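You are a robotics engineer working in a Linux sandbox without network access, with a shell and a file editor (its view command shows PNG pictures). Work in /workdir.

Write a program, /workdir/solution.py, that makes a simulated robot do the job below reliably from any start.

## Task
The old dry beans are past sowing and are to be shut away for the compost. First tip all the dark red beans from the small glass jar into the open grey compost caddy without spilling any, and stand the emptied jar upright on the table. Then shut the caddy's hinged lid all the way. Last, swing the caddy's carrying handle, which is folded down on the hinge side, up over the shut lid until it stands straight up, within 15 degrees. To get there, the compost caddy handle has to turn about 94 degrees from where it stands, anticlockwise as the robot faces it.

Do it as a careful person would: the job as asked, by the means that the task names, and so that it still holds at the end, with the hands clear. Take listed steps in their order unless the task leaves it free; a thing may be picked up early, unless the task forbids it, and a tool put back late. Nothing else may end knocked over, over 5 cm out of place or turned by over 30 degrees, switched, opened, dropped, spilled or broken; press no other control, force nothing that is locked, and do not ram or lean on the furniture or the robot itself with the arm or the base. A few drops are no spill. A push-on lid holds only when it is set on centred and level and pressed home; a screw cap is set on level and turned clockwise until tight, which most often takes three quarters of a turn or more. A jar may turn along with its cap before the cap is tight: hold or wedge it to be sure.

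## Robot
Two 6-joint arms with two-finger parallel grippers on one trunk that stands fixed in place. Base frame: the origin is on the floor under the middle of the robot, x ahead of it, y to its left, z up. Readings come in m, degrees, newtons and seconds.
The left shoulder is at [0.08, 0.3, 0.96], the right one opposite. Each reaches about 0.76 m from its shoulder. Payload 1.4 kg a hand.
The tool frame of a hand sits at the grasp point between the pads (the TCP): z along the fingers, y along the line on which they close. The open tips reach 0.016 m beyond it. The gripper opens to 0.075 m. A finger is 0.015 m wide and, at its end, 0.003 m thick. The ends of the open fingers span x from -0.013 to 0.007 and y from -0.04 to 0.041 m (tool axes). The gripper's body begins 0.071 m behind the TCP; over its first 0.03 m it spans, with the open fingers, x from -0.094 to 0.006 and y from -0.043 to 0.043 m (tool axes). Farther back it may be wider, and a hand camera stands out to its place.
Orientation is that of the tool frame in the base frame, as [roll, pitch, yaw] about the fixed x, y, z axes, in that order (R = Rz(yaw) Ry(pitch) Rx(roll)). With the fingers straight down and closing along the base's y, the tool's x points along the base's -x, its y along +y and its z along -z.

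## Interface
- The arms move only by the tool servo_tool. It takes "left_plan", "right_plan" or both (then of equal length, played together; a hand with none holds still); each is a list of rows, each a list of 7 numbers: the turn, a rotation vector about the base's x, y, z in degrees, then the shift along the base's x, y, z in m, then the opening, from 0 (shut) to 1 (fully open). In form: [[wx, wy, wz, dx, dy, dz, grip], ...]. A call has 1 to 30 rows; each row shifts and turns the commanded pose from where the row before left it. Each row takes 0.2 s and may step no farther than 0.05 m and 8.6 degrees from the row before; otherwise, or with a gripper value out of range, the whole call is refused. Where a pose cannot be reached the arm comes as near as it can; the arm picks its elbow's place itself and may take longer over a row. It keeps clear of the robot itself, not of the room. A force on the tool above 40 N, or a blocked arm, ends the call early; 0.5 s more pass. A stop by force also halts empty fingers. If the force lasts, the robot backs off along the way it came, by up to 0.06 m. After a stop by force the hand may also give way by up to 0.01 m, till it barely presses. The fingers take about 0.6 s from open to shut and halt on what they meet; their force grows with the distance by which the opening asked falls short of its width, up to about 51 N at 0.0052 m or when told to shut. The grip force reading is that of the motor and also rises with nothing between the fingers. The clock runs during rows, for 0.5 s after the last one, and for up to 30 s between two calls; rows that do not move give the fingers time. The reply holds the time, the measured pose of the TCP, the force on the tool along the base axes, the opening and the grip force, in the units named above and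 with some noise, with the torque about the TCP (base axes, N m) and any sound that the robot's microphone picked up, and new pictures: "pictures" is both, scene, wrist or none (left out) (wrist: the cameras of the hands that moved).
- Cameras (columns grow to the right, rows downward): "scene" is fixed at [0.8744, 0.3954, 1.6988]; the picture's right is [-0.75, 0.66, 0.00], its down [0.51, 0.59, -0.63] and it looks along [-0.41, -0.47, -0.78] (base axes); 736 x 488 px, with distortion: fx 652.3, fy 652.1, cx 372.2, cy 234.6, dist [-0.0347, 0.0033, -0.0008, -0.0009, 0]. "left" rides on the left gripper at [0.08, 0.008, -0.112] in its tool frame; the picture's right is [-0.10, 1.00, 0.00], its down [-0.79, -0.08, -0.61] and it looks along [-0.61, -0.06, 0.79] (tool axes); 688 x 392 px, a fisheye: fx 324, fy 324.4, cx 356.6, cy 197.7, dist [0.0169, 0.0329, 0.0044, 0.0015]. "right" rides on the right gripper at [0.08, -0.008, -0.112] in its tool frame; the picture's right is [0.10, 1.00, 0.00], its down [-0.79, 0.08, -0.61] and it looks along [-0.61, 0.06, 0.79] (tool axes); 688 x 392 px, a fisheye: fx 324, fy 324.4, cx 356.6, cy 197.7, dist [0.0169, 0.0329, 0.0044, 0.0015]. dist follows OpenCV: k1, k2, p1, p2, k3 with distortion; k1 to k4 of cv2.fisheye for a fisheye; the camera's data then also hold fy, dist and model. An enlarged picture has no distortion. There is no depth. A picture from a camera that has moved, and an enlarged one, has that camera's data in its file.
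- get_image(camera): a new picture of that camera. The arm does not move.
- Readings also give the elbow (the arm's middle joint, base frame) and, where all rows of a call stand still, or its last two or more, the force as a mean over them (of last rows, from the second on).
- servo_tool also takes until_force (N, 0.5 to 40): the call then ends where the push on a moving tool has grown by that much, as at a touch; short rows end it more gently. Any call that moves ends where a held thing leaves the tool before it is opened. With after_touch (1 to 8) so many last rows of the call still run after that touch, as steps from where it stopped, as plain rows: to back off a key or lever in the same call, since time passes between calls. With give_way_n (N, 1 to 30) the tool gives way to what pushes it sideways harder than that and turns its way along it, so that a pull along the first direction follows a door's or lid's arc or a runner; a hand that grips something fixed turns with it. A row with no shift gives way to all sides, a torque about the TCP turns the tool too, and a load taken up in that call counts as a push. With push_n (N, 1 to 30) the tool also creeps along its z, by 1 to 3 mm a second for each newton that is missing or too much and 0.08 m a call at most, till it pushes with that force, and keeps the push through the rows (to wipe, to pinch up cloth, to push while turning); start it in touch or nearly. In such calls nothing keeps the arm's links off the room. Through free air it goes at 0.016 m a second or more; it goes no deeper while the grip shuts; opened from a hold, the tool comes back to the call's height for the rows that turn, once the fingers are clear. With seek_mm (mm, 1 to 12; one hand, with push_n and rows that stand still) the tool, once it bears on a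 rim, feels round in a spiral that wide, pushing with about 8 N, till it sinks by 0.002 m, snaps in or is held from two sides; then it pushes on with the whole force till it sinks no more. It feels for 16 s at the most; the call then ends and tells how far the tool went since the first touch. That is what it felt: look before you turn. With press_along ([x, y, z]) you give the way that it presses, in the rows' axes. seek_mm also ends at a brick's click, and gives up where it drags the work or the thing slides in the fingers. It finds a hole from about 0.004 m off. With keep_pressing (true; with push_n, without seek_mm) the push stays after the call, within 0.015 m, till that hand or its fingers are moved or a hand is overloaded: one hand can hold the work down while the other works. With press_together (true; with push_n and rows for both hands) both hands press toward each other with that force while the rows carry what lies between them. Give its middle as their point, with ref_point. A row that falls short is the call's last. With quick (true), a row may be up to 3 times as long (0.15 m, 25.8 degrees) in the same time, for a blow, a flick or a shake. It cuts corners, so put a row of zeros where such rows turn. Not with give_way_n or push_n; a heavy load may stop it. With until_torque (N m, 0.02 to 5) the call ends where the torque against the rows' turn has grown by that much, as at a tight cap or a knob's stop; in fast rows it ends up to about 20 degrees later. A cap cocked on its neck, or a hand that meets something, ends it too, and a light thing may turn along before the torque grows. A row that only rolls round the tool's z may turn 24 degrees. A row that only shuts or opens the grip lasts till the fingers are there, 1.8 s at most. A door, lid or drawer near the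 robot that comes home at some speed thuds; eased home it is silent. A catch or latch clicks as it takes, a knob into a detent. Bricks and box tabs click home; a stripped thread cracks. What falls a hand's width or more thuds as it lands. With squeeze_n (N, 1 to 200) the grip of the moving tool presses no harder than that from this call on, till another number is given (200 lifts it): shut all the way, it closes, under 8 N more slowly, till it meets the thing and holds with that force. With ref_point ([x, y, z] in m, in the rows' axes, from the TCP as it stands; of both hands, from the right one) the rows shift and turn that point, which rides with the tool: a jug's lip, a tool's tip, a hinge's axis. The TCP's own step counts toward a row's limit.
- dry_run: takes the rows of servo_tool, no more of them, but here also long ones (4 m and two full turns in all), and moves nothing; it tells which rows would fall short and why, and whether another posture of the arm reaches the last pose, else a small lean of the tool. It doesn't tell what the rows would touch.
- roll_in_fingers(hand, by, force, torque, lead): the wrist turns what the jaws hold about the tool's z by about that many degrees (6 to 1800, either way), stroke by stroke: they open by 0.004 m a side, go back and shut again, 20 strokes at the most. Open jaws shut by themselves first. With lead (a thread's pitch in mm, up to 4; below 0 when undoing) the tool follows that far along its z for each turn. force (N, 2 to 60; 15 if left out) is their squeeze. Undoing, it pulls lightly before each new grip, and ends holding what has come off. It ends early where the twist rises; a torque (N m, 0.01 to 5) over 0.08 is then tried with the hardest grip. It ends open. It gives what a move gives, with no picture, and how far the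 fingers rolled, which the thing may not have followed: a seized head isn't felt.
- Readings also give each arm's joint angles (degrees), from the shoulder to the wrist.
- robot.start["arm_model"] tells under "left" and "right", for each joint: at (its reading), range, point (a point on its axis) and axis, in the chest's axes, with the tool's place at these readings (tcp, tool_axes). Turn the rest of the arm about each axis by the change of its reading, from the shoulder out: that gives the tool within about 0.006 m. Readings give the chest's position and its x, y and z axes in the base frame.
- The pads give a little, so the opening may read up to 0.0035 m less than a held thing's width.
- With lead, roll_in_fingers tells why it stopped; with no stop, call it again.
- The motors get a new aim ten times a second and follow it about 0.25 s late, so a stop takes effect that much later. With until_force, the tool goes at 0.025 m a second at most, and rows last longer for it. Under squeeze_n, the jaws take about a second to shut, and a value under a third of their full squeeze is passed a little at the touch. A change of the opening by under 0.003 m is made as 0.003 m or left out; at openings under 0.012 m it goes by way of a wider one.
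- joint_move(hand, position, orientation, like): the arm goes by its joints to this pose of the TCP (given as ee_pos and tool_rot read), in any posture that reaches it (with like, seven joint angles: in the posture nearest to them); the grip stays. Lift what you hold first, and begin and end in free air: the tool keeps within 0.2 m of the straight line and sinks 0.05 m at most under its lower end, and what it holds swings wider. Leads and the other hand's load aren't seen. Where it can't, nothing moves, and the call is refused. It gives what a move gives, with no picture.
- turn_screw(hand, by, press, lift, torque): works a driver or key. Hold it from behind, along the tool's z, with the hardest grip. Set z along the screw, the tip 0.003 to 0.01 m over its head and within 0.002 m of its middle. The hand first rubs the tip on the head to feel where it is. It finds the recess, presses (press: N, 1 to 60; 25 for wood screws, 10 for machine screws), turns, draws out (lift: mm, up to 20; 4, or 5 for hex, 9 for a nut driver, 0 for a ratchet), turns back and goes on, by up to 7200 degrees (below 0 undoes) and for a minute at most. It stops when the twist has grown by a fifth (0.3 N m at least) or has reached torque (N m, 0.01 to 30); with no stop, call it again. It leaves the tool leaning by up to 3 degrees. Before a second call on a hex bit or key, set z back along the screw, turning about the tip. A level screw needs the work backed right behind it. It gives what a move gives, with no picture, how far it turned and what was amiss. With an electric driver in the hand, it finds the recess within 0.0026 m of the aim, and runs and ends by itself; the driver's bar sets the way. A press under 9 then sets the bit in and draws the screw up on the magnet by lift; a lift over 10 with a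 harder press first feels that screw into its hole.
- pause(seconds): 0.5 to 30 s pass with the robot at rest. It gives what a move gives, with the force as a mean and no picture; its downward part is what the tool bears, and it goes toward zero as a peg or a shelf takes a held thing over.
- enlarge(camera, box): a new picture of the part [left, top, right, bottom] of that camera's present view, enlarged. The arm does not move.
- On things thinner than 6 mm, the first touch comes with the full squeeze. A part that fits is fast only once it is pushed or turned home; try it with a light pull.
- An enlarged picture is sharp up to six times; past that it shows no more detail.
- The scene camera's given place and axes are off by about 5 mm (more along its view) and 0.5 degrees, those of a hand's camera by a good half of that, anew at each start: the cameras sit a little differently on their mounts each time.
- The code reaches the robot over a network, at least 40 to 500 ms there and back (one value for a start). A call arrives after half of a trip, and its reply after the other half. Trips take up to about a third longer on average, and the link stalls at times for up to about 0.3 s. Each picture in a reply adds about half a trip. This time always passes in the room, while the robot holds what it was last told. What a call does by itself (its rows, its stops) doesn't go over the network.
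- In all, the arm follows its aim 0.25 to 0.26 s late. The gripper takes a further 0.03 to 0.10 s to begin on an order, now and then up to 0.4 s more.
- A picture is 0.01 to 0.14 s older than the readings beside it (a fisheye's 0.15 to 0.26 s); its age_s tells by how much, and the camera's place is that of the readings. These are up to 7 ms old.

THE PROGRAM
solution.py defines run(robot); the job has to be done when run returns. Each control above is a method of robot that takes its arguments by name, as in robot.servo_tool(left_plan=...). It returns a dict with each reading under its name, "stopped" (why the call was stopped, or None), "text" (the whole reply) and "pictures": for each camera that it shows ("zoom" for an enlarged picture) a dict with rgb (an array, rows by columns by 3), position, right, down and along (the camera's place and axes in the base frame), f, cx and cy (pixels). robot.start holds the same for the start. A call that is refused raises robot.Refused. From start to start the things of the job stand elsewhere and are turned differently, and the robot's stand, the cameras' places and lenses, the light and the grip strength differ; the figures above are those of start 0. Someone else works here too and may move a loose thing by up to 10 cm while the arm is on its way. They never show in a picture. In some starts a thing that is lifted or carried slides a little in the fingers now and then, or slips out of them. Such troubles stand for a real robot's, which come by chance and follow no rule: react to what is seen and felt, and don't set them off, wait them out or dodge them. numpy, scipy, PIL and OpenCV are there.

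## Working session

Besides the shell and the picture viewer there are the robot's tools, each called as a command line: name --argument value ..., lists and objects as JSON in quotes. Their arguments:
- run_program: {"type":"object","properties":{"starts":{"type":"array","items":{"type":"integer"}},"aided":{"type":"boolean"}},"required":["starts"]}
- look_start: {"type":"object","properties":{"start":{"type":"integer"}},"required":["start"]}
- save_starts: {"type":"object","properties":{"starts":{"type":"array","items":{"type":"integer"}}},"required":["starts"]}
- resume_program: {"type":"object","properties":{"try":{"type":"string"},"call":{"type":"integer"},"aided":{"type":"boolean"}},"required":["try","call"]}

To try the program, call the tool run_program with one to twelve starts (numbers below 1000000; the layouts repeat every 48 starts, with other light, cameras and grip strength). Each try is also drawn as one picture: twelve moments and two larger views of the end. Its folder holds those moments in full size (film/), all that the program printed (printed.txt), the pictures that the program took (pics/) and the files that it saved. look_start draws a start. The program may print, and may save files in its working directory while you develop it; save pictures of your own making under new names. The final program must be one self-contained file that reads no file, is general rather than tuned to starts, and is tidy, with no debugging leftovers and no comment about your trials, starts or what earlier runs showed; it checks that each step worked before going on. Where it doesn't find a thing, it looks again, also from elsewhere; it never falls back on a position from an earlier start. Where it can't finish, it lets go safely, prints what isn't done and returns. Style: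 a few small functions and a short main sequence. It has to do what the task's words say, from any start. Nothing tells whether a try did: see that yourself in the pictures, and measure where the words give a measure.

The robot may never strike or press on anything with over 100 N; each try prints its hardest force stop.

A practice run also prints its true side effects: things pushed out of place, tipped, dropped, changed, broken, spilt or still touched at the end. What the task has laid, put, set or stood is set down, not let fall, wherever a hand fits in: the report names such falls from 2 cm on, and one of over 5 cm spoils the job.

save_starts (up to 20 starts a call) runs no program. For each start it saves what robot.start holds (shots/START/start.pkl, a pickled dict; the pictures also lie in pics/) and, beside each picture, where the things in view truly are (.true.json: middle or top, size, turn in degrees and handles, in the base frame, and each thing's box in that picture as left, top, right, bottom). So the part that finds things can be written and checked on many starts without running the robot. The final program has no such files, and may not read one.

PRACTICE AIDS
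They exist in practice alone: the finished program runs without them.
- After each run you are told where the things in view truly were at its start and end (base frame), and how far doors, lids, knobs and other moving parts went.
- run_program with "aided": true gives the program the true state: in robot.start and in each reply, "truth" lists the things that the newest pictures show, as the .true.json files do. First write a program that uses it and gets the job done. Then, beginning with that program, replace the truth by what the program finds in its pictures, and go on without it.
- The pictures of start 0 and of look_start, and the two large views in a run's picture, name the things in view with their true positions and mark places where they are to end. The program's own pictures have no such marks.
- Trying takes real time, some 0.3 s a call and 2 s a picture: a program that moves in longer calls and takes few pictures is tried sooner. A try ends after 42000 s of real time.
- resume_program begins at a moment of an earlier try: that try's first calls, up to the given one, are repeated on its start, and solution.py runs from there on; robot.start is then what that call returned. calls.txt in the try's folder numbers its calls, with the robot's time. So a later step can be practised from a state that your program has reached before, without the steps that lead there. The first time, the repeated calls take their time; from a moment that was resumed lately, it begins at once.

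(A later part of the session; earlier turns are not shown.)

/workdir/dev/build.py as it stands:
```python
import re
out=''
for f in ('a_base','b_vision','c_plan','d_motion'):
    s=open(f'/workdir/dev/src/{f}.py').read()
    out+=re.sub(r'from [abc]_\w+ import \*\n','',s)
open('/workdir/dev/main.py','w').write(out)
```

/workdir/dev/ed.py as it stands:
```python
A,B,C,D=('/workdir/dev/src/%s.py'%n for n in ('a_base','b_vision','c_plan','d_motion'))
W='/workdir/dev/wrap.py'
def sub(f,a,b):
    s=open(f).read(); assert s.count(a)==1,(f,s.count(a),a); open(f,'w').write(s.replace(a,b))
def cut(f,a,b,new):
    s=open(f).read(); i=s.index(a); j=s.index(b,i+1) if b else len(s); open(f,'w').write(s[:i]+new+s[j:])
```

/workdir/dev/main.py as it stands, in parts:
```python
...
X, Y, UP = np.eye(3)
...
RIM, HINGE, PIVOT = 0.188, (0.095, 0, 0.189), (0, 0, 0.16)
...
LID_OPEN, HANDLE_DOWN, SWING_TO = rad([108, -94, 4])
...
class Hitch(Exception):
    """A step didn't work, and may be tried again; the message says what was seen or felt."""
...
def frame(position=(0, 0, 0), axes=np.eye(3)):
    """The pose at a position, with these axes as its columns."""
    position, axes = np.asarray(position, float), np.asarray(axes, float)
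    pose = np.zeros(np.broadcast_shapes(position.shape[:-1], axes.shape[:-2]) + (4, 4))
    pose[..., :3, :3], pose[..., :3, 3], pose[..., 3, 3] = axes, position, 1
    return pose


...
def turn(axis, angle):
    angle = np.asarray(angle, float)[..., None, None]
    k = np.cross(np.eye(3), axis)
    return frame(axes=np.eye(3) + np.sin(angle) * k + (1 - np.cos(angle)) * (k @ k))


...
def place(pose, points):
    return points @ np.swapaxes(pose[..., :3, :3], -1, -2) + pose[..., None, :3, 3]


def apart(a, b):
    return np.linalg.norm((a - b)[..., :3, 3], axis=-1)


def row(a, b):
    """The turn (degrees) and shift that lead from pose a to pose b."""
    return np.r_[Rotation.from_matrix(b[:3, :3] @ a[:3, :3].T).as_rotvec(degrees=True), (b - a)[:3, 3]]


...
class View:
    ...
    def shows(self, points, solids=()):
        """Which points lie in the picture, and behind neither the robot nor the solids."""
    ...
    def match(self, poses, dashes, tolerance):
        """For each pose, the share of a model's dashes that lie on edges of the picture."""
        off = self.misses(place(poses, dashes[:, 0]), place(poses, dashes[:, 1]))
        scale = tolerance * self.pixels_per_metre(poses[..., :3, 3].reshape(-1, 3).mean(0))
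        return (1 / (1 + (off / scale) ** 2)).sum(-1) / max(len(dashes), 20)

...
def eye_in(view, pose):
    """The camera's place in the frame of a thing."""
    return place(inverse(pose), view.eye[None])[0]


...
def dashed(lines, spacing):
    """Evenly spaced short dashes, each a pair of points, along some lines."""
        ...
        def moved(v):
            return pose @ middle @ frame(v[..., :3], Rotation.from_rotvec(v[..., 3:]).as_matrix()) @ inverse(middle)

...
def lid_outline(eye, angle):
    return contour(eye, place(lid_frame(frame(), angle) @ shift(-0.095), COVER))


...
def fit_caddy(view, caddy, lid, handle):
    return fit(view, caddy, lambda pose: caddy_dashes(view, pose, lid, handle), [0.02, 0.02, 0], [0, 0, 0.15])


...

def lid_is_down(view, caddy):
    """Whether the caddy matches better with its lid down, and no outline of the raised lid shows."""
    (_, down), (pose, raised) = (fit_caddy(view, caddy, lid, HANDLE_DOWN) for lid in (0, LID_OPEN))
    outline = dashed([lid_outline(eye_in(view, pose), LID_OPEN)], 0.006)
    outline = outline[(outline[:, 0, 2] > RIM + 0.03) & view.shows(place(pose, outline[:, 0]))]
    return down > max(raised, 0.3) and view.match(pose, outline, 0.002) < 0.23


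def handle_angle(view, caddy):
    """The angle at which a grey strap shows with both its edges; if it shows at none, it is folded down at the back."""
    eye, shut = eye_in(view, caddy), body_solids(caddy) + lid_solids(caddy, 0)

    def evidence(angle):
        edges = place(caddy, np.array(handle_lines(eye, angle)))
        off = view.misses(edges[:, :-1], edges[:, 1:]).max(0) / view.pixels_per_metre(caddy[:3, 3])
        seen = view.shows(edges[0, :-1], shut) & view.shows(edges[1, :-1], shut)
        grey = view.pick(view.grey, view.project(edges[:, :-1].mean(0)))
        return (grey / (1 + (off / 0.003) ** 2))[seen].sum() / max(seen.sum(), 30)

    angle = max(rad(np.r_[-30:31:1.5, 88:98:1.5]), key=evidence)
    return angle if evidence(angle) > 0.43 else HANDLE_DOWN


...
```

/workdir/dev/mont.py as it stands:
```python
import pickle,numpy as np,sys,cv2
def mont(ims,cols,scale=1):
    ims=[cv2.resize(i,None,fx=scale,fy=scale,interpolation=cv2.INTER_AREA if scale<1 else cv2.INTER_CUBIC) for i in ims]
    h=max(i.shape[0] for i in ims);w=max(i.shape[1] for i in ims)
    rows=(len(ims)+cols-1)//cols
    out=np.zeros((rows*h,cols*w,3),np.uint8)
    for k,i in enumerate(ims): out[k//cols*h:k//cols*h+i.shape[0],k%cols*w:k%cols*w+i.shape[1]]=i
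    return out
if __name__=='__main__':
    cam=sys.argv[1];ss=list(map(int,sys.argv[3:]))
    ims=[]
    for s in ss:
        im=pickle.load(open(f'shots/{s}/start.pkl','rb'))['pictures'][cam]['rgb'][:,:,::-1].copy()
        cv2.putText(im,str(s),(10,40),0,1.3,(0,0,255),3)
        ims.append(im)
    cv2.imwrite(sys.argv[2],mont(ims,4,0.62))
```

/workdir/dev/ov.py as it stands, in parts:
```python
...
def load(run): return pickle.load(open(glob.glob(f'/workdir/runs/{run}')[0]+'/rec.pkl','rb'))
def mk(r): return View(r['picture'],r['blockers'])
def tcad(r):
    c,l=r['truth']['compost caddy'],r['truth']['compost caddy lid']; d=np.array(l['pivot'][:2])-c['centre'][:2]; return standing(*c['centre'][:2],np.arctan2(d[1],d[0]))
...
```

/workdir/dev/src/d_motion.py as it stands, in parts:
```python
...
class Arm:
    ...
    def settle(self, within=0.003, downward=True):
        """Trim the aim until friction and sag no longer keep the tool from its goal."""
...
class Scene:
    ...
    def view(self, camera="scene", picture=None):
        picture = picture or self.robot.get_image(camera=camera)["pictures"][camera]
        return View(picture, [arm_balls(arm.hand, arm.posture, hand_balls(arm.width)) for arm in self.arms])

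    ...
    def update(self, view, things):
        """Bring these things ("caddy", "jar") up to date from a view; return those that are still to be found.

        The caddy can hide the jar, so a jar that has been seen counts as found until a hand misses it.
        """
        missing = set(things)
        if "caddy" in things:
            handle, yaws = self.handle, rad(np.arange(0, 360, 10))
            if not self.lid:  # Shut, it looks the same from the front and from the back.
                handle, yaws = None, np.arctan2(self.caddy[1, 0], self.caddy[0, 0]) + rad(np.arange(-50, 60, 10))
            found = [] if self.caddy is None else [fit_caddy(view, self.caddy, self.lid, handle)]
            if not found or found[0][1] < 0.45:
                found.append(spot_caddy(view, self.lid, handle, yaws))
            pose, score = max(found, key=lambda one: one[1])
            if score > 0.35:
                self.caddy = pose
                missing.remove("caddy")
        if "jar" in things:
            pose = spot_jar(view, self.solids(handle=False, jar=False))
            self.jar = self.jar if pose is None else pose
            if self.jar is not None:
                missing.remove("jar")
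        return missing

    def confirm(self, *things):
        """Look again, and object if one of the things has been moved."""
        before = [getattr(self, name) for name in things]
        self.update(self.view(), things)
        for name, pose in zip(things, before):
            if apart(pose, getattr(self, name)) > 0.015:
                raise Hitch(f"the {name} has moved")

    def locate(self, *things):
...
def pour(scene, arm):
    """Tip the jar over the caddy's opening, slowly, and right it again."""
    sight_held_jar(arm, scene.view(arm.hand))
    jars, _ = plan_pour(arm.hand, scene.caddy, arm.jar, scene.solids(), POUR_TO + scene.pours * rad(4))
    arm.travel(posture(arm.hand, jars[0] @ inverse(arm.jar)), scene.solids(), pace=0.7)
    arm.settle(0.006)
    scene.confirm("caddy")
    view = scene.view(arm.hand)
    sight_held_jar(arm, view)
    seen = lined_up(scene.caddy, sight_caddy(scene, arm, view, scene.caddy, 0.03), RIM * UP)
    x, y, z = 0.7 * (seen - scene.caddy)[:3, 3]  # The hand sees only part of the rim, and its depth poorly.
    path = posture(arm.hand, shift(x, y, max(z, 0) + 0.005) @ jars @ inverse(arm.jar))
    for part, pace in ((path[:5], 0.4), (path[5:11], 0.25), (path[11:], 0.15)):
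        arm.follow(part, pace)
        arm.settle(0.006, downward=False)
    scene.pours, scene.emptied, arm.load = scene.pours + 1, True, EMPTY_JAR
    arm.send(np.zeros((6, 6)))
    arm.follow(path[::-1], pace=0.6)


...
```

View /workdir/dev/v.png

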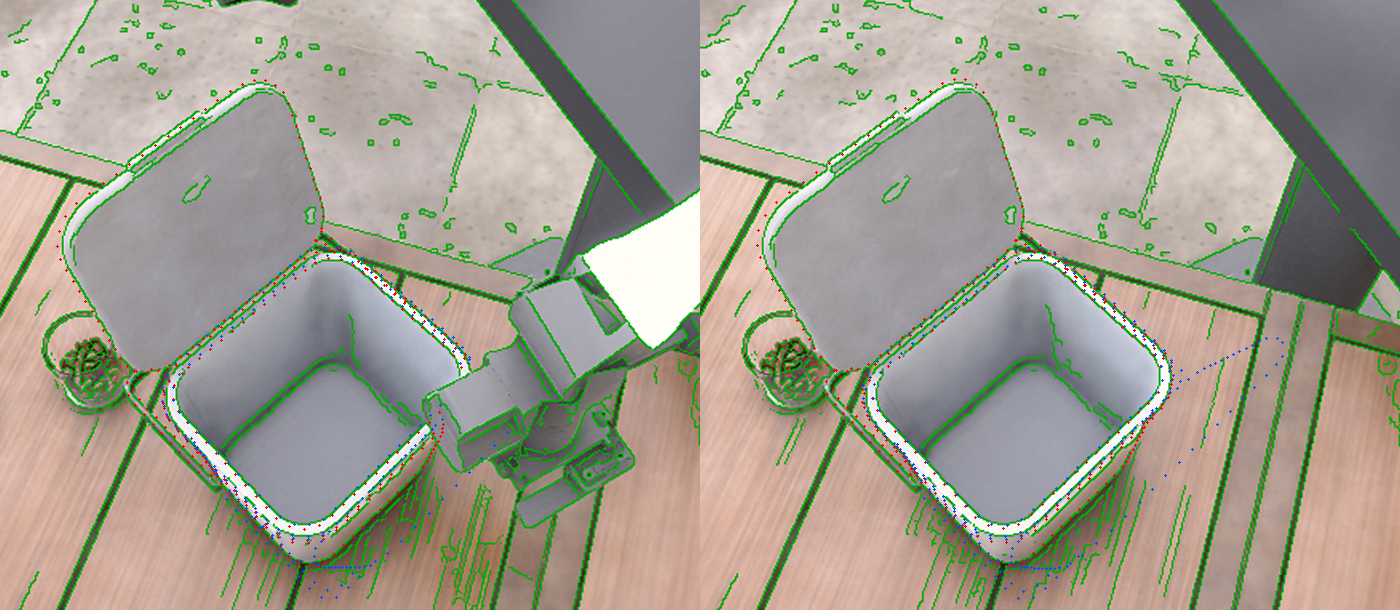

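```bash
cd /workdir/dev; cat > g27.py <<'E'
from ov import *
import json
def data():
    for d in sorted(glob.glob('/workdir/runs/0[23][0-9]_*')):
        try: R=pickle.load(open(d+'/rec.pkl','rb'))
        except Exception: continue
        S=[r for r in R if r['camera']=='scene' and 'compost caddy lid' in r['truth'] and 'fisheye' not in str(r['picture'].get('model')) and r['picture']['f']<800]
        pick=S[:2]+[r for r in S if r['held'] is not None][:1]
        for k,r in enumerate(pick): yield d.split('/')[-1],k,r
def evidence(view,caddy,tol,base,slack):
    eye=eye_in(view,caddy)
    dashes=dashed([lid_outline(eye,LID_OPEN)],0.008)
    dashes=dashes[(dashes[:,0,2]>RIM+0.02)&view.shows(place(caddy,dashes[:,0]))]
    if len(dashes)<3: return 0.
    g=np.linspace(-slack,slack,5); poses=frame(np.array(list(product(g,g,g))))@caddy
    return view.match(poses,dashes,tol).max()*max(len(dashes),20)-base*len(dashes)
if __name__=='__main__':
    out=[]
    for i,(run,k,r) in enumerate(data()):
        if i%2!=int(sys.argv[1]): continue
        v=mk(r); t=tcad(r); lid=r['truth']['compost caddy lid']['now']
        (a,sa),(b,sb)=(fit_caddy(v,p,LID_OPEN,HANDLE_DOWN) for p in (t,t@turn(UP,np.pi)))
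        E={(tol,sl):[(evidence(v,p,tol,0,sl),evidence(v,p,tol,0,sl)-evidence(v,p,tol,1,sl)) for p in (a,a@turn(UP,np.pi))] for tol,sl in((.002,.006),(.003,.006),(.002,.01))}
        out.append(dict(run=run,k=k,lid=lid,sa=sa,sb=sb,E=E,down=lid_is_down(v,a) if k==2 else None))
    pickle.dump(out,open('g27_%s.pkl'%sys.argv[1],'wb'))
E
export OMP_NUM_THREADS=1; timeout 570 python g27.py 0 & timeout 570 python g27.py 1; wait; python - <<'E'
import pickle,numpy as np
np.set_printoptions(precision=2,suppress=True,linewidth=200)
O=sum((pickle.load(open(f'/workdir/dev/g27_{i}.pkl','rb')) for i in (0,1)),[])
for k in (0,1,2):
    o=[x for x in O if x['k']==k and x['lid']>100]; print('k',k,len(o),'score margin',np.sort([x['sa']-x['sb'] for x in o])[:6])
    for key in o[0]['E']:
        E=np.array([x['E'][key] for x in o]); sh=E[...,0]/np.maximum(E[...,1],1); ev=E[...,0]-.45*E[...,1]
        print('  ',key,'share true',np.sort(sh[:,0])[:4],'flip',np.sort(sh[:,1])[-4:],'margin',np.sort(ev[:,0]-ev[:,1])[:6],'n',np.sort(E[:,0,1])[:4])
print([(x['run'],x['lid'],x['down']) for x in O if x['k']==2 and (x['down'] or x['lid']<100)])
E
```

```text
k 0 145 score margin [-0.01  0.04  0.05  0.06  0.06  0.06]
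   (0.002, 0.006) share true [0.4  0.41 0.43 0.48] flip [0.35 0.41 0.44 0.46] margin [15.54 16.86 17.75 17.99 18.05 18.31] n [66. 66. 66. 66.]
   (0.003, 0.006) share true [0.49 0.49 0.51 0.56] flip [0.43 0.51 0.53 0.6 ] margin [17.28 18.06 20.09 20.21 20.58 21.1 ] n [66. 66. 66. 66.]
   (0.002, 0.01) share true [0.42 0.44 0.45 0.47] flip [0.4  0.42 0.42 0.61] margin [12.94 12.98 14.37 15.63 15.7  16.34] n [66. 66. 66. 66.]
k 1 145 score margin [0.05 0.06 0.06 0.07 0.08 0.08]
   (0.002, 0.006) share true [0.41 0.42 0.43 0.45] flip [0.3  0.32 0.34 0.34] margin [15.8  20.81 22.3  23.31 23.65 24.78] n [66. 66. 66. 66.]
   (0.003, 0.006) share true [0.48 0.51 0.53 0.56] flip [0.36 0.37 0.4  0.41] margin [17.8  25.69 25.89 26.82 27.79 27.85] n [66. 66. 66. 66.]
   (0.002, 0.01) share true [0.42 0.43 0.45 0.49] flip [0.34 0.35 0.36 0.38] margin [14.34 16.54 17.52 18.99 19.35 19.45] n [66. 66. 66. 66.]
k 2 130 score margin [0.07 0.07 0.08 0.08 0.08 0.09]
   (0.002, 0.006) share true [0.47 0.5  0.51 0.54] flip [0.34 0.41 0.41 0.44] margin [10.09 12.96 13.92 14.08 14.62 15.25] n [ 7. 11. 19. 32.]
   (0.003, 0.006) share true [0.57 0.57 0.59 0.61] flip [0.42 0.46 0.47 0.48] margin [15.39 16.35 17.46 17.85 17.9  18.15] n [ 7. 11. 19. 32.]
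   (0.002, 0.01) share true [0.48 0.5  0.5  0.51] flip [0.38 0.39 0.4  0.44] margin [ 8.53 12.31 13.72 14.07 14.15 14.15] n [ 7. 11. 19. 32.]
[('039_start347', 2.6, np.True_)]
```

```bash
cd /workdir/dev; python - <<'E'
from ed import *
cut(B,'def lid_is_down','def handle_angle','''def raised_lid_dashes(view, caddy):
    outline = dashed([lid_outline(eye_in(view, caddy), LID_OPEN)], 0.006)
    return outline[(outline[:, 0, 2] > RIM + 0.03) & view.shows(place(caddy, outline[:, 0]))]


def lid_evidence(view, caddy):
    """How much of the raised lid's outline shows about where this pose has it, less how much is lacking there."""
    dashes, near = raised_lid_dashes(view, caddy), frame(list(product(np.linspace(-0.006, 0.006, 5), repeat=3)))
    return view.match(near @ caddy, dashes, 0.003).max() * max(len(dashes), 20) - 0.45 * len(dashes)


def hinged_rightly(view, caddy):
    """The open caddy's pose, turned round if its lid shows on the other side; its body is the same both ways."""
    turned = caddy @ turn(UP, np.pi)
    return turned if lid_evidence(view, turned) > max(lid_evidence(view, caddy), 0) else caddy


def lid_is_down(view, caddy):
    """Whether the caddy matches better with its lid down, and no outline of the raised lid shows."""
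    (_, down), (pose, raised) = (fit_caddy(view, caddy, lid, HANDLE_DOWN) for lid in (0, LID_OPEN))
    return down > max(raised, 0.3) and view.match(pose, raised_lid_dashes(view, pose), 0.002) < 0.23


''')
sub(D,"                self.caddy = pose\n","                self.caddy = hinged_rightly(view, pose) if self.lid else pose\n")
sub(D,'''        """Look again, and object if one of the things has been moved."""
        before = [getattr(self, name) for name in things]
        self.update(self.view(), things)
        for name, pose in zip(things, before):
            if apart(pose, getattr(self, name)) > 0.015:
                raise Hitch(f"the {name} has moved")
''','''        """Look again, and object if one of the things has been moved; return the view."""
        before, view = [getattr(self, name) for name in things], self.view()
        self.update(view, things)
        for name, pose in zip(things, before):
            change = row(pose, getattr(self, name))
            if np.linalg.norm(change[3:]) > 0.015 or name == "caddy" and abs(change[2]) > 10:
                raise Hitch(f"the {name} has moved")
        return view
''')
sub(D,'''    arm.settle(0.006)
    scene.confirm("caddy")
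''','''    arm.settle(0.006)
    if lid_is_down(scene.confirm("caddy"), scene.caddy):
        raise Hitch("the lid is down over the caddy's opening")
''')
E
python build.py; cat > g28.py <<'E'
from g27 import *
m=[]
for i,(run,k,r) in enumerate(data()):
    if i%2!=int(sys.argv[1]) or r['truth']['compost caddy lid']['now']<100: continue
    v=mk(r); t=tcad(r); b,sb=fit_caddy(v,t@turn(UP,np.pi),LID_OPEN,HANDLE_DOWN); a,_=fit_caddy(v,t,LID_OPEN,HANDLE_DOWN)
    m.append((k,lid_evidence(v,b@turn(UP,np.pi)),lid_evidence(v,b),lid_evidence(v,a),lid_evidence(v,a@turn(UP,np.pi)),sb))
m=np.array(m); np.set_printoptions(precision=1)
for k in (0,1,2):
    x=m[m[:,0]==k]; y=x[x[:,5]>.35]; print(k,len(x),len(y),'from flipped fit: true ev',np.sort(y[:,1])[:4],'margin',np.sort(y[:,1]-y[:,2])[:4],'| from true fit: flip ev',np.sort(x[:,4])[-3:],'margin',np.sort(x[:,3]-x[:,4])[:3])
v.blockers=[(np.array([v.eye+.1*v.axes[2]],np.float32),np.array([.09],np.float32))]; print('all hidden',lid_evidence(v,a),lid_is_down(v,a))
E
export OMP_NUM_THREADS=1; python g28.py 0 > o0.txt 2>&1 & python g28.py 1 > o1.txt 2>&1; wait; cat o0.txt o1.txt
```

```text
0 77 50 from flipped fit: true ev [12.1 22.  22.6 23. ] margin [24.1 25.1 26.5 30.1] | from true fit: flip ev [3.2 4.4 8.1] margin [18.7 24.6 26.3]
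1 68 40 from flipped fit: true ev [22.5 23.1 23.3 23.6] margin [31.6 36.5 38.4 39.5] | from true fit: flip ev [-8.9 -8.7 -6.8] margin [31.  34.5 36. ]
2 65 29 from flipped fit: true ev [ 8.7 13.9 15.2 16.2] margin [24.2 25.4 26.  31.5] | from true fit: flip ev [-5.1 -1.2  1.7] margin [20.6 20.7 20.8]
all hidden 0.0 False
0 68 41 from flipped fit: true ev [ 6.  22.5 22.6 23.4] margin [26.4 26.5 32.4 35.1] | from true fit: flip ev [-3.9 -3.8 -3.3] margin [26.5 27.1 27.8]
1 77 43 from flipped fit: true ev [13.4 19.  23.7 24.1] margin [24.4 31.6 35.3 35.9] | from true fit: flip ev [-9.3 -8.8 -0.8] margin [20.7 34.6 34.6]
2 65 34 from flipped fit: true ev [13.4 13.6 16.7 18.4] margin [23.6 24.2 25.2 26.8] | from true fit: flip ev [-5.9  0.9  2.3] margin [19.7 22.  22.7]
all hidden 0.0 False
```

```bash
cd /workdir/runs; grep -l "has moved" 0*/printed.txt | tr '\n' ' '; echo; cat 03[0-9]_*/printed.txt | cut -c1-70 | sed 's/row [0-9]*/row N/' | sort | uniq -c | sort -rn; cd ../dev; > skip.txt; cp -r src src_040
```

```text
018_start0/printed.txt 020_start1/printed.txt 030_start89/printed.txt 032_start136/printed.txt 
     12 empty_jar: the right arm stopped in row N (right hand): the held thing
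      8 empty_jar: neither arm reaches there
      6 empty_jar: the fingers have missed the jar
      5 press_lid: the right arm stopped in row N (right hand): the arm was bl
      5 empty_jar: the right arm stopped in row N (right hand): the held thin
      4 empty_jar: there are beans left in the jar
      3 empty_jar: the caddy doesn't stand where the hand expects it
      3 Not done: tipping all the beans into the caddy and standing the jar on
      1 touch t179.7 [713. -32. 972.] [8. 2. 2.] ["right joints allow a turn a
      1 start t175.3 [711. -32. 970.] [6. 2. 2.] ["right joints allow a turn a
      1 push_n t183.3 [714. -33. 963.] [4. 1. 6.] ["right joints allow a turn 
      1 press_lid: the left arm stopped in row N (left hand): the arm was bloc
      1 empty_jar: the jar has moved
      1 empty_jar: the caddy has moved
      1 [ -3.  -1. -13.]
      1 Not done: pressing the lid shut; standing the handle straight up
      1 24 t193.4 [731. -37. 952.] [-25. -10.  -1.] ["right joints allow a tur
      1 16 t190.4 [730. -33. 960.] [-9. -3. -0.] ["right joints allow a turn a
      1 12 t186.9 [725. -34. 968.] [-10.  -4.   0.] ["right joints allow a tur
```

run_program --starts '[347,300,301,302,303,304,305,306,307,308,309,310]' --aided true

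```text
start 347: the program ran to its end; ended at 316 s after 154 calls; force stops 0; side effects: none; picture: runs/040_start347/film.png
truly, at the start (base frame, m): jar of bean seeds middle [0.75, 0.001, 0.783], turned 148.0 degrees; compost caddy middle [0.579, 0.181, 0.834], turned -163.0 degrees; patio table top [0.718, 0.173, 0.74], turned -45.0 degrees; compost caddy lid middle [0.617, 0.056, 1.019], turned to 108.0 degrees (shut 0.0, open 108.0); compost caddy handle middle [0.606, 0.091, 0.893], turned to -94.0 degrees (shut -94.0, open 94.0); garden trowel middle [0.647, 0.428, 0.755], turned -37.0 degrees; sponge middle [0.152, 0.456, 0.756]; watering can middle [0.332, 0.601, 0.846], turned 135.0 degrees; leaf stalk middle [0.65, 0.61, 1.02], turned to -0.0 degrees (shut 0.0, open 60.0); elephant ear plant middle [0.778, 0.523, 0.898], turned -45.0 degrees; grey clay pot middle [0.777, 0.524, 0.812], turned -45.0 degrees
truly, at the end (base frame, m): jar of bean seeds middle [0.7, -0.019, 0.783], turned 135.0 degrees; compost caddy middle [0.579, 0.181, 0.834], turned -163.0 degrees; patio table top [0.718, 0.173, 0.74], turned -45.0 degrees; compost caddy lid middle [0.579, 0.182, 0.935], turned to -0.0 degrees (shut 0.0, open 108.0); compost caddy handle middle [0.579, 0.181, 0.994], turned to 0.4 degrees (shut -94.0, open 94.0); watering can middle [0.332, 0.601, 0.846], turned 135.0 degrees; sponge middle [0.152, 0.456, 0.756]
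truly, parts that move: compost caddy lid turns from 0 (shut) to 108 (open) degrees: 108 at the start, -0 to 108 on the way, -0 at the end; compost caddy handle turns from -94 (shut) to 94 (open) degrees: -94 at the start, -94 to 0.4 on the way, 0.4 at the end; leaf stalk turns from 0 (shut) to 60 (open) degrees: -0 at the start, -0 to -0 on the way, 0 at the end; leaf stalk turns from 0 (shut) to 60 (open) degrees: 0 at the start, 0 to 0 on the way, 0 at the end; leaf stalk turns from 0 (shut) to 60 (open) degrees: -0 at the start, -0 to -0 on the way, -0 at the end; leaf stalk turns from 0 (shut) to 60 (open) degrees: -0 at the start, -0 to -0 on the way, -0 at the end
empty_jar: the fingers have missed the jar

start 300: the program ran to its end; ended at 292 s after 133 calls; force stops 0; side effects: none; picture: runs/040_start300/film.png
truly, at the start (base frame, m): jar of bean seeds middle [0.576, -0.137, 0.783], turned 58.0 degrees; compost caddy middle [0.481, 0.035, 0.834], turned -135.0 degrees; patio table top [0.682, 0.138, 0.74], turned -45.0 degrees; compost caddy lid middle [0.574, -0.057, 1.019], turned to 108.0 degrees (shut 0.0, open 108.0); compost caddy handle middle [0.548, -0.031, 0.893], turned to -94.0 degrees (shut -94.0, open 94.0); garden trowel middle [0.612, 0.393, 0.755], turned -37.0 degrees; watering can middle [0.297, 0.566, 0.846], turned 135.0 degrees; sponge middle [0.117, 0.421, 0.756]; leaf stalk middle [0.615, 0.575, 1.02], turned to -0.0 degrees (shut 0.0, open 60.0); elephant ear plant middle [0.743, 0.488, 0.898], turned -45.0 degrees; grey clay pot middle [0.742, 0.488, 0.812], turned -45.0 degrees
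truly, at the end (base frame, m): jar of bean seeds middle [0.591, -0.133, 0.783], turned 52.0 degrees; compost caddy middle [0.483, 0.036, 0.834], turned -135.0 degrees; patio table top [0.682, 0.138, 0.74], turned -45.0 degrees; compost caddy lid middle [0.482, 0.037, 0.935], turned to -0.0 degrees (shut 0.0, open 108.0); compost caddy handle middle [0.479, 0.039, 0.994], turned to 2.6 degrees (shut -94.0, open 94.0); watering can middle [0.297, 0.566, 0.846], turned 135.0 degrees; sponge middle [0.117, 0.421, 0.756]; leaf stalk middle [0.615, 0.575, 1.02], turned to -0.0 degrees (shut 0.0, open 60.0)
truly, parts that move: compost caddy lid turns from 0 (shut) to 108 (open) degrees: 108 at the start, -0 to 108 on the way, -0 at the end; compost caddy handle turns from -94 (shut) to 94 (open) degrees: -94 at the start, -94 to 2.6 on the way, 2.6 at the end; leaf stalk turns from 0 (shut) to 60 (open) degrees: -0 at the start, -0 to -0 on the way, -0 at the end
empty_jar: the right arm stopped in row 1 (right hand): the held thing left the tool; the commanded pose is no
nudge_lid: the lid hasn't come down

start 301: the program ran to its end; ended at 255 s after 102 calls; force stops 0; side effects: none; picture: runs/040_start301/film.png
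truly, at the start (base frame, m): jar of bean seeds middle [0.432, -0.3, 0.783], turned -50.0 degrees; compost caddy middle [0.562, 0.171, 0.834], turned 161.0 degrees; patio table top [0.68, 0.015, 0.74], turned -90.0 degrees; compost caddy lid middle [0.52, 0.048, 1.019], turned to 108.0 degrees (shut 0.0, open 108.0); compost caddy handle middle [0.531, 0.083, 0.893], turned to -94.0 degrees (shut -94.0, open 94.0); green mixing tub middle [0.51, -0.55, 0.776], turned -90.0 degrees; soil scoop middle [0.68, -0.32, 0.761], turned -80.0 degrees; sponge middle [0.48, 0.615, 0.756]; monstera plant label middle [0.77, -0.34, 0.741], turned -86.0 degrees; garden trowel middle [0.811, 0.245, 0.755], turned -82.0 degrees; money tree plant label middle [0.805, -0.34, 0.741], turned -91.0 degrees
truly, at the end (base frame, m): jar of bean seeds middle [0.435, -0.306, 0.783], turned -50.0 degrees; compost caddy middle [0.563, 0.171, 0.834], turned 161.0 degrees; patio table top [0.68, 0.015, 0.74], turned -90.0 degrees; compost caddy lid middle [0.563, 0.172, 0.935], turned to -0.0 degrees (shut 0.0, open 108.0); compost caddy handle middle [0.564, 0.175, 0.994], turned to 2.4 degrees (shut -94.0, open 94.0)
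truly, parts that move: compost caddy lid turns from 0 (shut) to 108 (open) degrees: 108 at the start, -0 to 108 on the way, -0 at the end; compost caddy handle turns from -94 (shut) to 94 (open) degrees: -94 at the start, -94 to 2.4 on the way, 2.4 at the end; leaf stalk turns from 0 (shut) to 60 (open) degrees: -0 at the start, -0 to -0 on the way, -0 at the end; leaf stalk turns from 0 (shut) to 60 (open) degrees: 0 at the start, 0 to 0 on the way, 0 at the end; leaf stalk turns from 0 (shut) to 60 (open) degrees: -0 at the start, -0 to -0 on the way, -0 at the end

start 302: the program ran to its end; ended at 285 s after 101 calls; force stops 0; side effects: none; picture: runs/040_start302/film.png
truly, at the start (base frame, m): jar of bean seeds middle [0.683, -0.103, 0.783], turned 72.0 degrees; compost caddy middle [0.63, 0.081, 0.834], turned -140.0 degrees; patio table top [0.682, 0.138, 0.74], turned -45.0 degrees; compost caddy lid middle [0.714, -0.019, 1.019], turned to 108.0 degrees (shut 0.0, open 108.0); compost caddy handle middle [0.69, 0.01, 0.893], turned to -94.0 degrees (shut -94.0, open 94.0); garden trowel middle [0.612, 0.393, 0.755], turned -37.0 degrees; watering can middle [0.297, 0.566, 0.846], turned 135.0 degrees; leaf stalk middle [0.615, 0.575, 1.02], turned to -0.0 degrees (shut 0.0, open 60.0); elephant ear plant middle [0.743, 0.488, 0.898], turned -45.0 degrees; grey clay pot middle [0.742, 0.488, 0.812], turned -45.0 degrees
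truly, at the end (base frame, m): jar of bean seeds middle [0.689, -0.107, 0.783], turned 70.0 degrees; compost caddy middle [0.63, 0.081, 0.834], turned -140.0 degrees; patio table top [0.682, 0.138, 0.74], turned -45.0 degrees; compost caddy lid middle [0.629, 0.082, 0.935], turned to -0.0 degrees (shut 0.0, open 108.0); compost caddy handle middle [0.631, 0.081, 0.994], turned to -0.6 degrees (shut -94.0, open 94.0); watering can middle [0.297, 0.566, 0.846], turned 135.0 degrees; sponge middle [0.117, 0.421, 0.756]; leaf stalk middle [0.615, 0.575, 1.02], turned to -0.0 degrees (shut 0.0, open 60.0)
truly, parts that move: compost caddy lid turns from 0 (shut) to 108 (open) degrees: 108 at the start, -0 to 108 on the way, -0 at the end; compost caddy handle turns from -94 (shut) to 94 (open) degrees: -94 at the start, -94 to -0.6 on the way, -0.6 at the end; leaf stalk turns from 0 (shut) to 60 (open) degrees: -0 at the start, -0 to -0 on the way, -0 at the end; leaf stalk turns from 0 (shut) to 60 (open) degrees: -0 at the start, -0 to -0 on the way, -0 at the end; leaf stalk turns from 0 (shut) to 60 (open) degrees: -0 at the start, -0 to -0 on the way, -0 at the end; leaf stalk turns from 0 (shut) to 60 (open) degrees: 0 at the start, 0 to 0 on the way, 0 at the end

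start 303: the program ran to its end; ended at 309 s after 154 calls; force stops 0; side effects: none; picture: runs/040_start303/film.png
truly, at the start (base frame, m): jar of bean seeds middle [0.617, -0.208, 0.783], turned -80.0 degrees; compost caddy middle [0.533, 0.165, 0.834], turned -55.0 degrees; patio table top [0.682, 0.138, 0.74], turned -45.0 degrees; compost caddy lid middle [0.64, 0.239, 1.019], turned to 108.0 degrees (shut 0.0, open 108.0); compost caddy handle middle [0.61, 0.218, 0.893], turned to -94.0 degrees (shut -94.0, open 94.0); sponge middle [0.117, 0.421, 0.756]; watering can middle [0.297, 0.566, 0.846], turned 135.0 degrees; garden trowel middle [0.612, 0.393, 0.755], turned -37.0 degrees; leaf stalk middle [0.615, 0.575, 1.02], turned to -0.0 degrees (shut 0.0, open 60.0)
truly, at the end (base frame, m): jar of bean seeds middle [0.589, -0.226, 0.783], turned -94.0 degrees; compost caddy middle [0.533, 0.165, 0.834], turned -55.0 degrees; patio table top [0.682, 0.138, 0.74], turned -45.0 degrees; compost caddy lid middle [0.532, 0.165, 0.935], turned to -0.0 degrees (shut 0.0, open 108.0); compost caddy handle middle [0.532, 0.164, 0.994], turned to 1.1 degrees (shut -94.0, open 94.0); watering can middle [0.297, 0.566, 0.846], turned 135.0 degrees; sponge middle [0.117, 0.421, 0.756]; leaf stalk middle [0.615, 0.575, 1.02], turned to -0.0 degrees (shut 0.0, open 60.0)
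truly, parts that move: compost caddy lid turns from 0 (shut) to 108 (open) degrees: 108 at the start, -0 to 108 on the way, -0 at the end; compost caddy handle turns from -94 (shut) to 94 (open) degrees: -94 at the start, -94 to 1.1 on the way, 1.1 at the end; leaf stalk turns from 0 (shut) to 60 (open) degrees: -0 at the start, -0 to -0 on the way, -0 at the end; leaf stalk turns from 0 (shut) to 60 (open) degrees: -0 at the start, -0 to -0 on the way, -0 at the end; leaf stalk turns from 0 (shut) to 60 (open) degrees: 0 at the start, 0 to 0 on the way, 0 at the end; leaf stalk turns from 0 (shut) to 60 (open) degrees: -0 at the start, -0 to -0 on the way, -0 at the end; pail handle turns from 104 (shut) to 0 (open) degrees: 104 at the start, 104 to 104 on the way, 104 at the end; leaf stalk turns from 0 (shut) to 60 (open) degrees: -0 at the start, -0 to -0 on the way, -0 at the end
empty_jar: the right arm stopped in row 5 (right hand): the held thing left the tool; the commanded pose is no
empty_jar: the right arm stopped in row 5 (right hand): the held thing left the tool; the commanded pose is no
empty_jar: the right arm stopped in row 11 (right hand): the held thing left the tool; the commanded pose is n

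start 304: the program ran to its end; ended at 235 s after 97 calls; force stops 0; side effects: none; picture: runs/040_start304/film.png
truly, at the start (base frame, m): jar of bean seeds middle [0.694, -0.133, 0.783], turned -103.0 degrees; compost caddy middle [0.506, 0.011, 0.834], turned 28.0 degrees; patio table top [0.682, 0.138, 0.74], turned -45.0 degrees; compost caddy lid middle [0.444, 0.126, 1.019], turned to 108.0 degrees (shut 0.0, open 108.0); compost caddy handle middle [0.462, 0.094, 0.893], turned to -94.0 degrees (shut -94.0, open 94.0); garden trowel middle [0.612, 0.393, 0.755], turned -37.0 degrees; watering can middle [0.297, 0.566, 0.846], turned 135.0 degrees; sponge middle [0.117, 0.421, 0.756]; leaf stalk middle [0.615, 0.575, 1.02], turned to -0.0 degrees (shut 0.0, open 60.0); elephant ear plant middle [0.743, 0.488, 0.898], turned -45.0 degrees; grey clay pot middle [0.742, 0.488, 0.812], turned -45.0 degrees
truly, at the end (base frame, m): jar of bean seeds middle [0.694, -0.13, 0.783], turned -105.0 degrees; compost caddy middle [0.506, 0.011, 0.834], turned 28.0 degrees; patio table top [0.682, 0.138, 0.74], turned -45.0 degrees; compost caddy lid middle [0.507, 0.01, 0.935], turned to -0.0 degrees (shut 0.0, open 108.0); compost caddy handle middle [0.507, 0.01, 0.994], turned to 0.8 degrees (shut -94.0, open 94.0); watering can middle [0.297, 0.566, 0.846], turned 135.0 degrees; sponge middle [0.117, 0.421, 0.756]; leaf stalk middle [0.615, 0.575, 1.02], turned to -0.0 degrees (shut 0.0, open 60.0)
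truly, parts that move: compost caddy lid turns from 0 (shut) to 108 (open) degrees: 108 at the start, -0 to 108 on the way, -0 at the end; compost caddy handle turns from -94 (shut) to 94 (open) degrees: -94 at the start, -94 to 0.8 on the way, 0.8 at the end; leaf stalk turns from 0 (shut) to 60 (open) degrees: -0 at the start, -0 to -0 on the way, -0 at the end

start 305: the program ran to its end; ended at 248 s after 94 calls; force stops 0; side effects: none; picture: runs/040_start305/film.png
truly, at the start (base frame, m): jar of bean seeds middle [0.655, -0.235, 0.783], turned -30.0 degrees; compost caddy middle [0.5, -0.019, 0.834], turned 19.0 degrees; patio table top [0.647, 0.173, 0.74], turned -45.0 degrees; compost caddy lid middle [0.457, 0.104, 1.019], turned to 108.0 degrees (shut 0.0, open 108.0); compost caddy handle middle [0.469, 0.069, 0.893], turned to -94.0 degrees (shut -94.0, open 94.0); garden trowel middle [0.577, 0.428, 0.755], turned -37.0 degrees; watering can middle [0.262, 0.601, 0.846], turned 135.0 degrees; leaf stalk middle [0.579, 0.61, 1.02], turned to -0.0 degrees (shut 0.0, open 60.0); elephant ear plant middle [0.707, 0.523, 0.898], turned -45.0 degrees; grey clay pot middle [0.707, 0.524, 0.812], turned -45.0 degrees
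truly, at the end (base frame, m): jar of bean seeds middle [0.658, -0.23, 0.783], turned -19.0 degrees; compost caddy middle [0.5, -0.019, 0.834], turned 19.0 degrees; patio table top [0.647, 0.173, 0.74], turned -45.0 degrees; compost caddy lid middle [0.5, -0.02, 0.935], turned to -0.0 degrees (shut 0.0, open 108.0); compost caddy handle middle [0.499, -0.014, 0.994], turned to -3.1 degrees (shut -94.0, open 94.0); watering can middle [0.262, 0.601, 0.846], turned 135.0 degrees; leaf stalk middle [0.579, 0.61, 1.02], turned to -0.0 degrees (shut 0.0, open 60.0)
truly, parts that move: compost caddy lid turns from 0 (shut) to 108 (open) degrees: 108 at the start, -0 to 108 on the way, -0 at the end; compost caddy handle turns from -94 (shut) to 94 (open) degrees: -94 at the start, -94 to -3.1 on the way, -3.1 at the end; leaf stalk turns from 0 (shut) to 60 (open) degrees: -0 at the start, -0 to -0 on the way, -0 at the end

start 306: the program ran to its end; ended at 233 s after 96 calls; force stops 0; side effects: none; picture: runs/040_start306/film.png
truly, at the start (base frame, m): jar of bean seeds middle [0.715, 0.002, 0.783], turned 41.0 degrees; compost caddy middle [0.508, 0.083, 0.834], turned -41.0 degrees; patio table top [0.753, 0.209, 0.74], turned -45.0 degrees; compost caddy lid middle [0.594, 0.18, 1.019], turned to 108.0 degrees (shut 0.0, open 108.0); compost caddy handle middle [0.57, 0.153, 0.893], turned to -94.0 degrees (shut -94.0, open 94.0); sponge middle [0.187, 0.491, 0.756]; watering can middle [0.368, 0.636, 0.846], turned 135.0 degrees; garden trowel middle [0.683, 0.464, 0.755], turned -37.0 degrees
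truly, at the end (base frame, m): jar of bean seeds middle [0.717, -0.007, 0.783], turned 45.0 degrees; compost caddy middle [0.508, 0.083, 0.834], turned -41.0 degrees; patio table top [0.753, 0.209, 0.74], turned -45.0 degrees; compost caddy lid middle [0.508, 0.082, 0.935], turned to -0.0 degrees (shut 0.0, open 108.0); compost caddy handle middle [0.507, 0.081, 0.994], turned to 1.0 degrees (shut -94.0, open 94.0); sponge middle [0.187, 0.491, 0.756]; watering can middle [0.368, 0.636, 0.846], turned 135.0 degrees
truly, parts that move: compost caddy lid turns from 0 (shut) to 108 (open) degrees: 108 at the start, -0 to 108 on the way, -0 at the end; compost caddy handle turns from -94 (shut) to 94 (open) degrees: -94 at the start, -94 to 1 on the way, 1 at the end; leaf stalk turns from 0 (shut) to 60 (open) degrees: -0 at the start, -0 to -0 on the way, -0 at the end; leaf stalk turns from 0 (shut) to 60 (open) degrees: 0 at the start, 0 to 0 on the way, 0 at the end; leaf stalk turns from 0 (shut) to 60 (open) degrees: -0 at the start, -0 to -0 on the way, -0 at the end; leaf stalk turns from 0 (shut) to 60 (open) degrees: -0 at the start, -0 to -0 on the way, -0 at the end

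start 307: the program ran to its end; ended at 259 s after 95 calls; force stops 0; side effects: none; picture: runs/040_start307/film.png
truly, at the start (base frame, m): jar of bean seeds middle [0.607, -0.199, 0.783], turned -134.0 degrees; compost caddy middle [0.604, 0.084, 0.834], turned 106.0 degrees; patio table top [0.83, -0.035, 0.74], turned -90.0 degrees; compost caddy lid middle [0.479, 0.047, 1.019], turned to 108.0 degrees (shut 0.0, open 108.0); compost caddy handle middle [0.514, 0.058, 0.893], turned to -94.0 degrees (shut -94.0, open 94.0); sponge middle [0.63, 0.565, 0.756]; green mixing tub middle [0.66, -0.6, 0.776], turned -90.0 degrees
truly, at the end (base frame, m): jar of bean seeds middle [0.61, -0.198, 0.783], turned -133.0 degrees; compost caddy middle [0.604, 0.084, 0.834], turned 106.0 degrees; patio table top [0.83, -0.035, 0.74], turned -90.0 degrees; compost caddy lid middle [0.605, 0.084, 0.935], turned to -0.0 degrees (shut 0.0, open 108.0); compost caddy handle middle [0.6, 0.083, 0.994], turned to -2.6 degrees (shut -94.0, open 94.0)
truly, parts that move: compost caddy lid turns from 0 (shut) to 108 (open) degrees: 108 at the start, -0 to 108 on the way, -0 at the end; compost caddy handle turns from -94 (shut) to 94 (open) degrees: -94 at the start, -94 to -2.6 on the way, -2.6 at the end

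start 308: the program ran to its end; ended at 311 s after 125 calls; force stops 0; side effects: none; picture: runs/040_start308/film.png
truly, at the start (base frame, m): jar of bean seeds middle [0.796, -0.093, 0.783], turned 126.0 degrees; compost caddy middle [0.6, 0.068, 0.834], turned 2.0 degrees; patio table top [0.718, 0.173, 0.74], turned -45.0 degrees; compost caddy lid middle [0.596, 0.199, 1.019], turned to 108.0 degrees (shut 0.0, open 108.0); compost caddy handle middle [0.598, 0.162, 0.893], turned to -94.0 degrees (shut -94.0, open 94.0); garden trowel middle [0.647, 0.428, 0.755], turned -37.0 degrees; sponge middle [0.152, 0.456, 0.756]; watering can middle [0.332, 0.601, 0.846], turned 135.0 degrees; leaf stalk middle [0.65, 0.61, 1.02], turned to -0.0 degrees (shut 0.0, open 60.0); elephant ear plant middle [0.778, 0.523, 0.898], turned -45.0 degrees; grey clay pot middle [0.777, 0.524, 0.812], turned -45.0 degrees
truly, at the end (base frame, m): jar of bean seeds middle [0.733, -0.092, 0.783], turned 123.0 degrees; compost caddy middle [0.604, 0.066, 0.834], turned 3.0 degrees; patio table top [0.718, 0.173, 0.74], turned -45.0 degrees; compost caddy lid middle [0.604, 0.065, 0.935], turned to -0.0 degrees (shut 0.0, open 108.0); compost caddy handle middle [0.604, 0.064, 0.994], turned to 1.3 degrees (shut -94.0, open 94.0); watering can middle [0.332, 0.601, 0.846], turned 135.0 degrees; sponge middle [0.152, 0.456, 0.756]
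truly, parts that move: compost caddy lid turns from 0 (shut) to 108 (open) degrees: 108 at the start, -0 to 108 on the way, -0 at the end; compost caddy handle turns from -94 (shut) to 94 (open) degrees: -94 at the start, -94 to 1.3 on the way, 1.3 at the end; leaf stalk turns from 0 (shut) to 60 (open) degrees: -0 at the start, -0 to -0 on the way, -0 at the end; leaf stalk turns from 0 (shut) to 60 (open) degrees: -0 at the start, -0 to -0 on the way, -0 at the end; leaf stalk turns from 0 (shut) to 60 (open) degrees: 0 at the start, 0 to 0 on the way, 0 at the end; leaf stalk turns from 0 (shut) to 60 (open) degrees: -0 at the start, -0 to -0 on the way, -0 at the end

start 309: the program ran to its end; ended at 231 s after 95 calls; force stops 0; side effects: none; picture: runs/040_start309/film.png
truly, at the start (base frame, m): jar of bean seeds middle [0.745, -0.105, 0.783], turned 65.0 degrees; compost caddy middle [0.512, 0.052, 0.834], turned -112.0 degrees; compost caddy lid middle [0.633, 0.003, 1.019], turned to 108.0 degrees (shut 0.0, open 108.0); compost caddy handle middle [0.599, 0.016, 0.893], turned to -94.0 degrees (shut -94.0, open 94.0); garden trowel middle [0.612, 0.393, 0.755], turned -37.0 degrees; watering can middle [0.297, 0.566, 0.846], turned 135.0 degrees; leaf stalk middle [0.615, 0.575, 1.02], turned to -0.0 degrees (shut 0.0, open 60.0); elephant ear plant middle [0.743, 0.488, 0.898], turned -45.0 degrees; grey clay pot middle [0.742, 0.488, 0.812], turned -45.0 degrees
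truly, at the end (base frame, m): jar of bean seeds middle [0.745, -0.104, 0.783], turned 59.0 degrees; compost caddy middle [0.512, 0.052, 0.834], turned -112.0 degrees; compost caddy lid middle [0.511, 0.052, 0.935], turned to -0.0 degrees (shut 0.0, open 108.0); compost caddy handle middle [0.512, 0.052, 0.994], turned to 0.4 degrees (shut -94.0, open 94.0); watering can middle [0.297, 0.566, 0.846], turned 135.0 degrees; leaf stalk middle [0.615, 0.575, 1.02], turned to -0.0 degrees (shut 0.0, open 60.0)
truly, parts that move: compost caddy lid turns from 0 (shut) to 108 (open) degrees: 108 at the start, -0 to 108 on the way, -0 at the end; compost caddy handle turns from -94 (shut) to 94 (open) degrees: -94 at the start, -94 to 0.4 on the way, 0.4 at the end; leaf stalk turns from 0 (shut) to 60 (open) degrees: -0 at the start, -0 to -0 on the way, -0 at the end

start 310: the program ran to its end; ended at 292 s after 134 calls; force stops 0; side effects: none; picture: runs/040_start310/film.png
truly, at the start (base frame, m): jar of bean seeds middle [0.82, -0.293, 0.783], turned -1.0 degrees; compost caddy middle [0.493, 0.147, 0.834], turned -111.0 degrees; patio table top [0.718, 0.103, 0.74], turned -45.0 degrees; compost caddy lid middle [0.615, 0.101, 1.019], turned to 108.0 degrees (shut 0.0, open 108.0); compost caddy handle middle [0.581, 0.114, 0.893], turned to -94.0 degrees (shut -94.0, open 94.0); sponge middle [0.152, 0.385, 0.756]; watering can middle [0.332, 0.53, 0.846], turned 135.0 degrees; garden trowel middle [0.647, 0.358, 0.755], turned -37.0 degrees; leaf stalk middle [0.65, 0.54, 1.02], turned to -0.0 degrees (shut 0.0, open 60.0); elephant ear bulb middle [0.443, 0.717, 0.789], turned 115.0 degrees
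truly, at the end (base frame, m): jar of bean seeds middle [0.768, -0.288, 0.783], turned 0.0 degrees; compost caddy middle [0.493, 0.147, 0.834], turned -111.0 degrees; patio table top [0.718, 0.103, 0.74], turned -45.0 degrees; compost caddy lid middle [0.492, 0.148, 0.935], turned to -0.0 degrees (shut 0.0, open 108.0); compost caddy handle middle [0.49, 0.148, 0.994], turned to 1.7 degrees (shut -94.0, open 94.0); watering can middle [0.332, 0.53, 0.846], turned 135.0 degrees; sponge middle [0.152, 0.385, 0.756]
truly, parts that move: compost caddy lid turns from 0 (shut) to 108 (open) degrees: 108 at the start, -0 to 108 on the way, -0 at the end; compost caddy handle turns from -94 (shut) to 94 (open) degrees: -94 at the start, -94 to 1.7 on the way, 1.7 at the end; leaf stalk turns from 0 (shut) to 60 (open) degrees: -0 at the start, -0 to -0 on the way, -0 at the end
```

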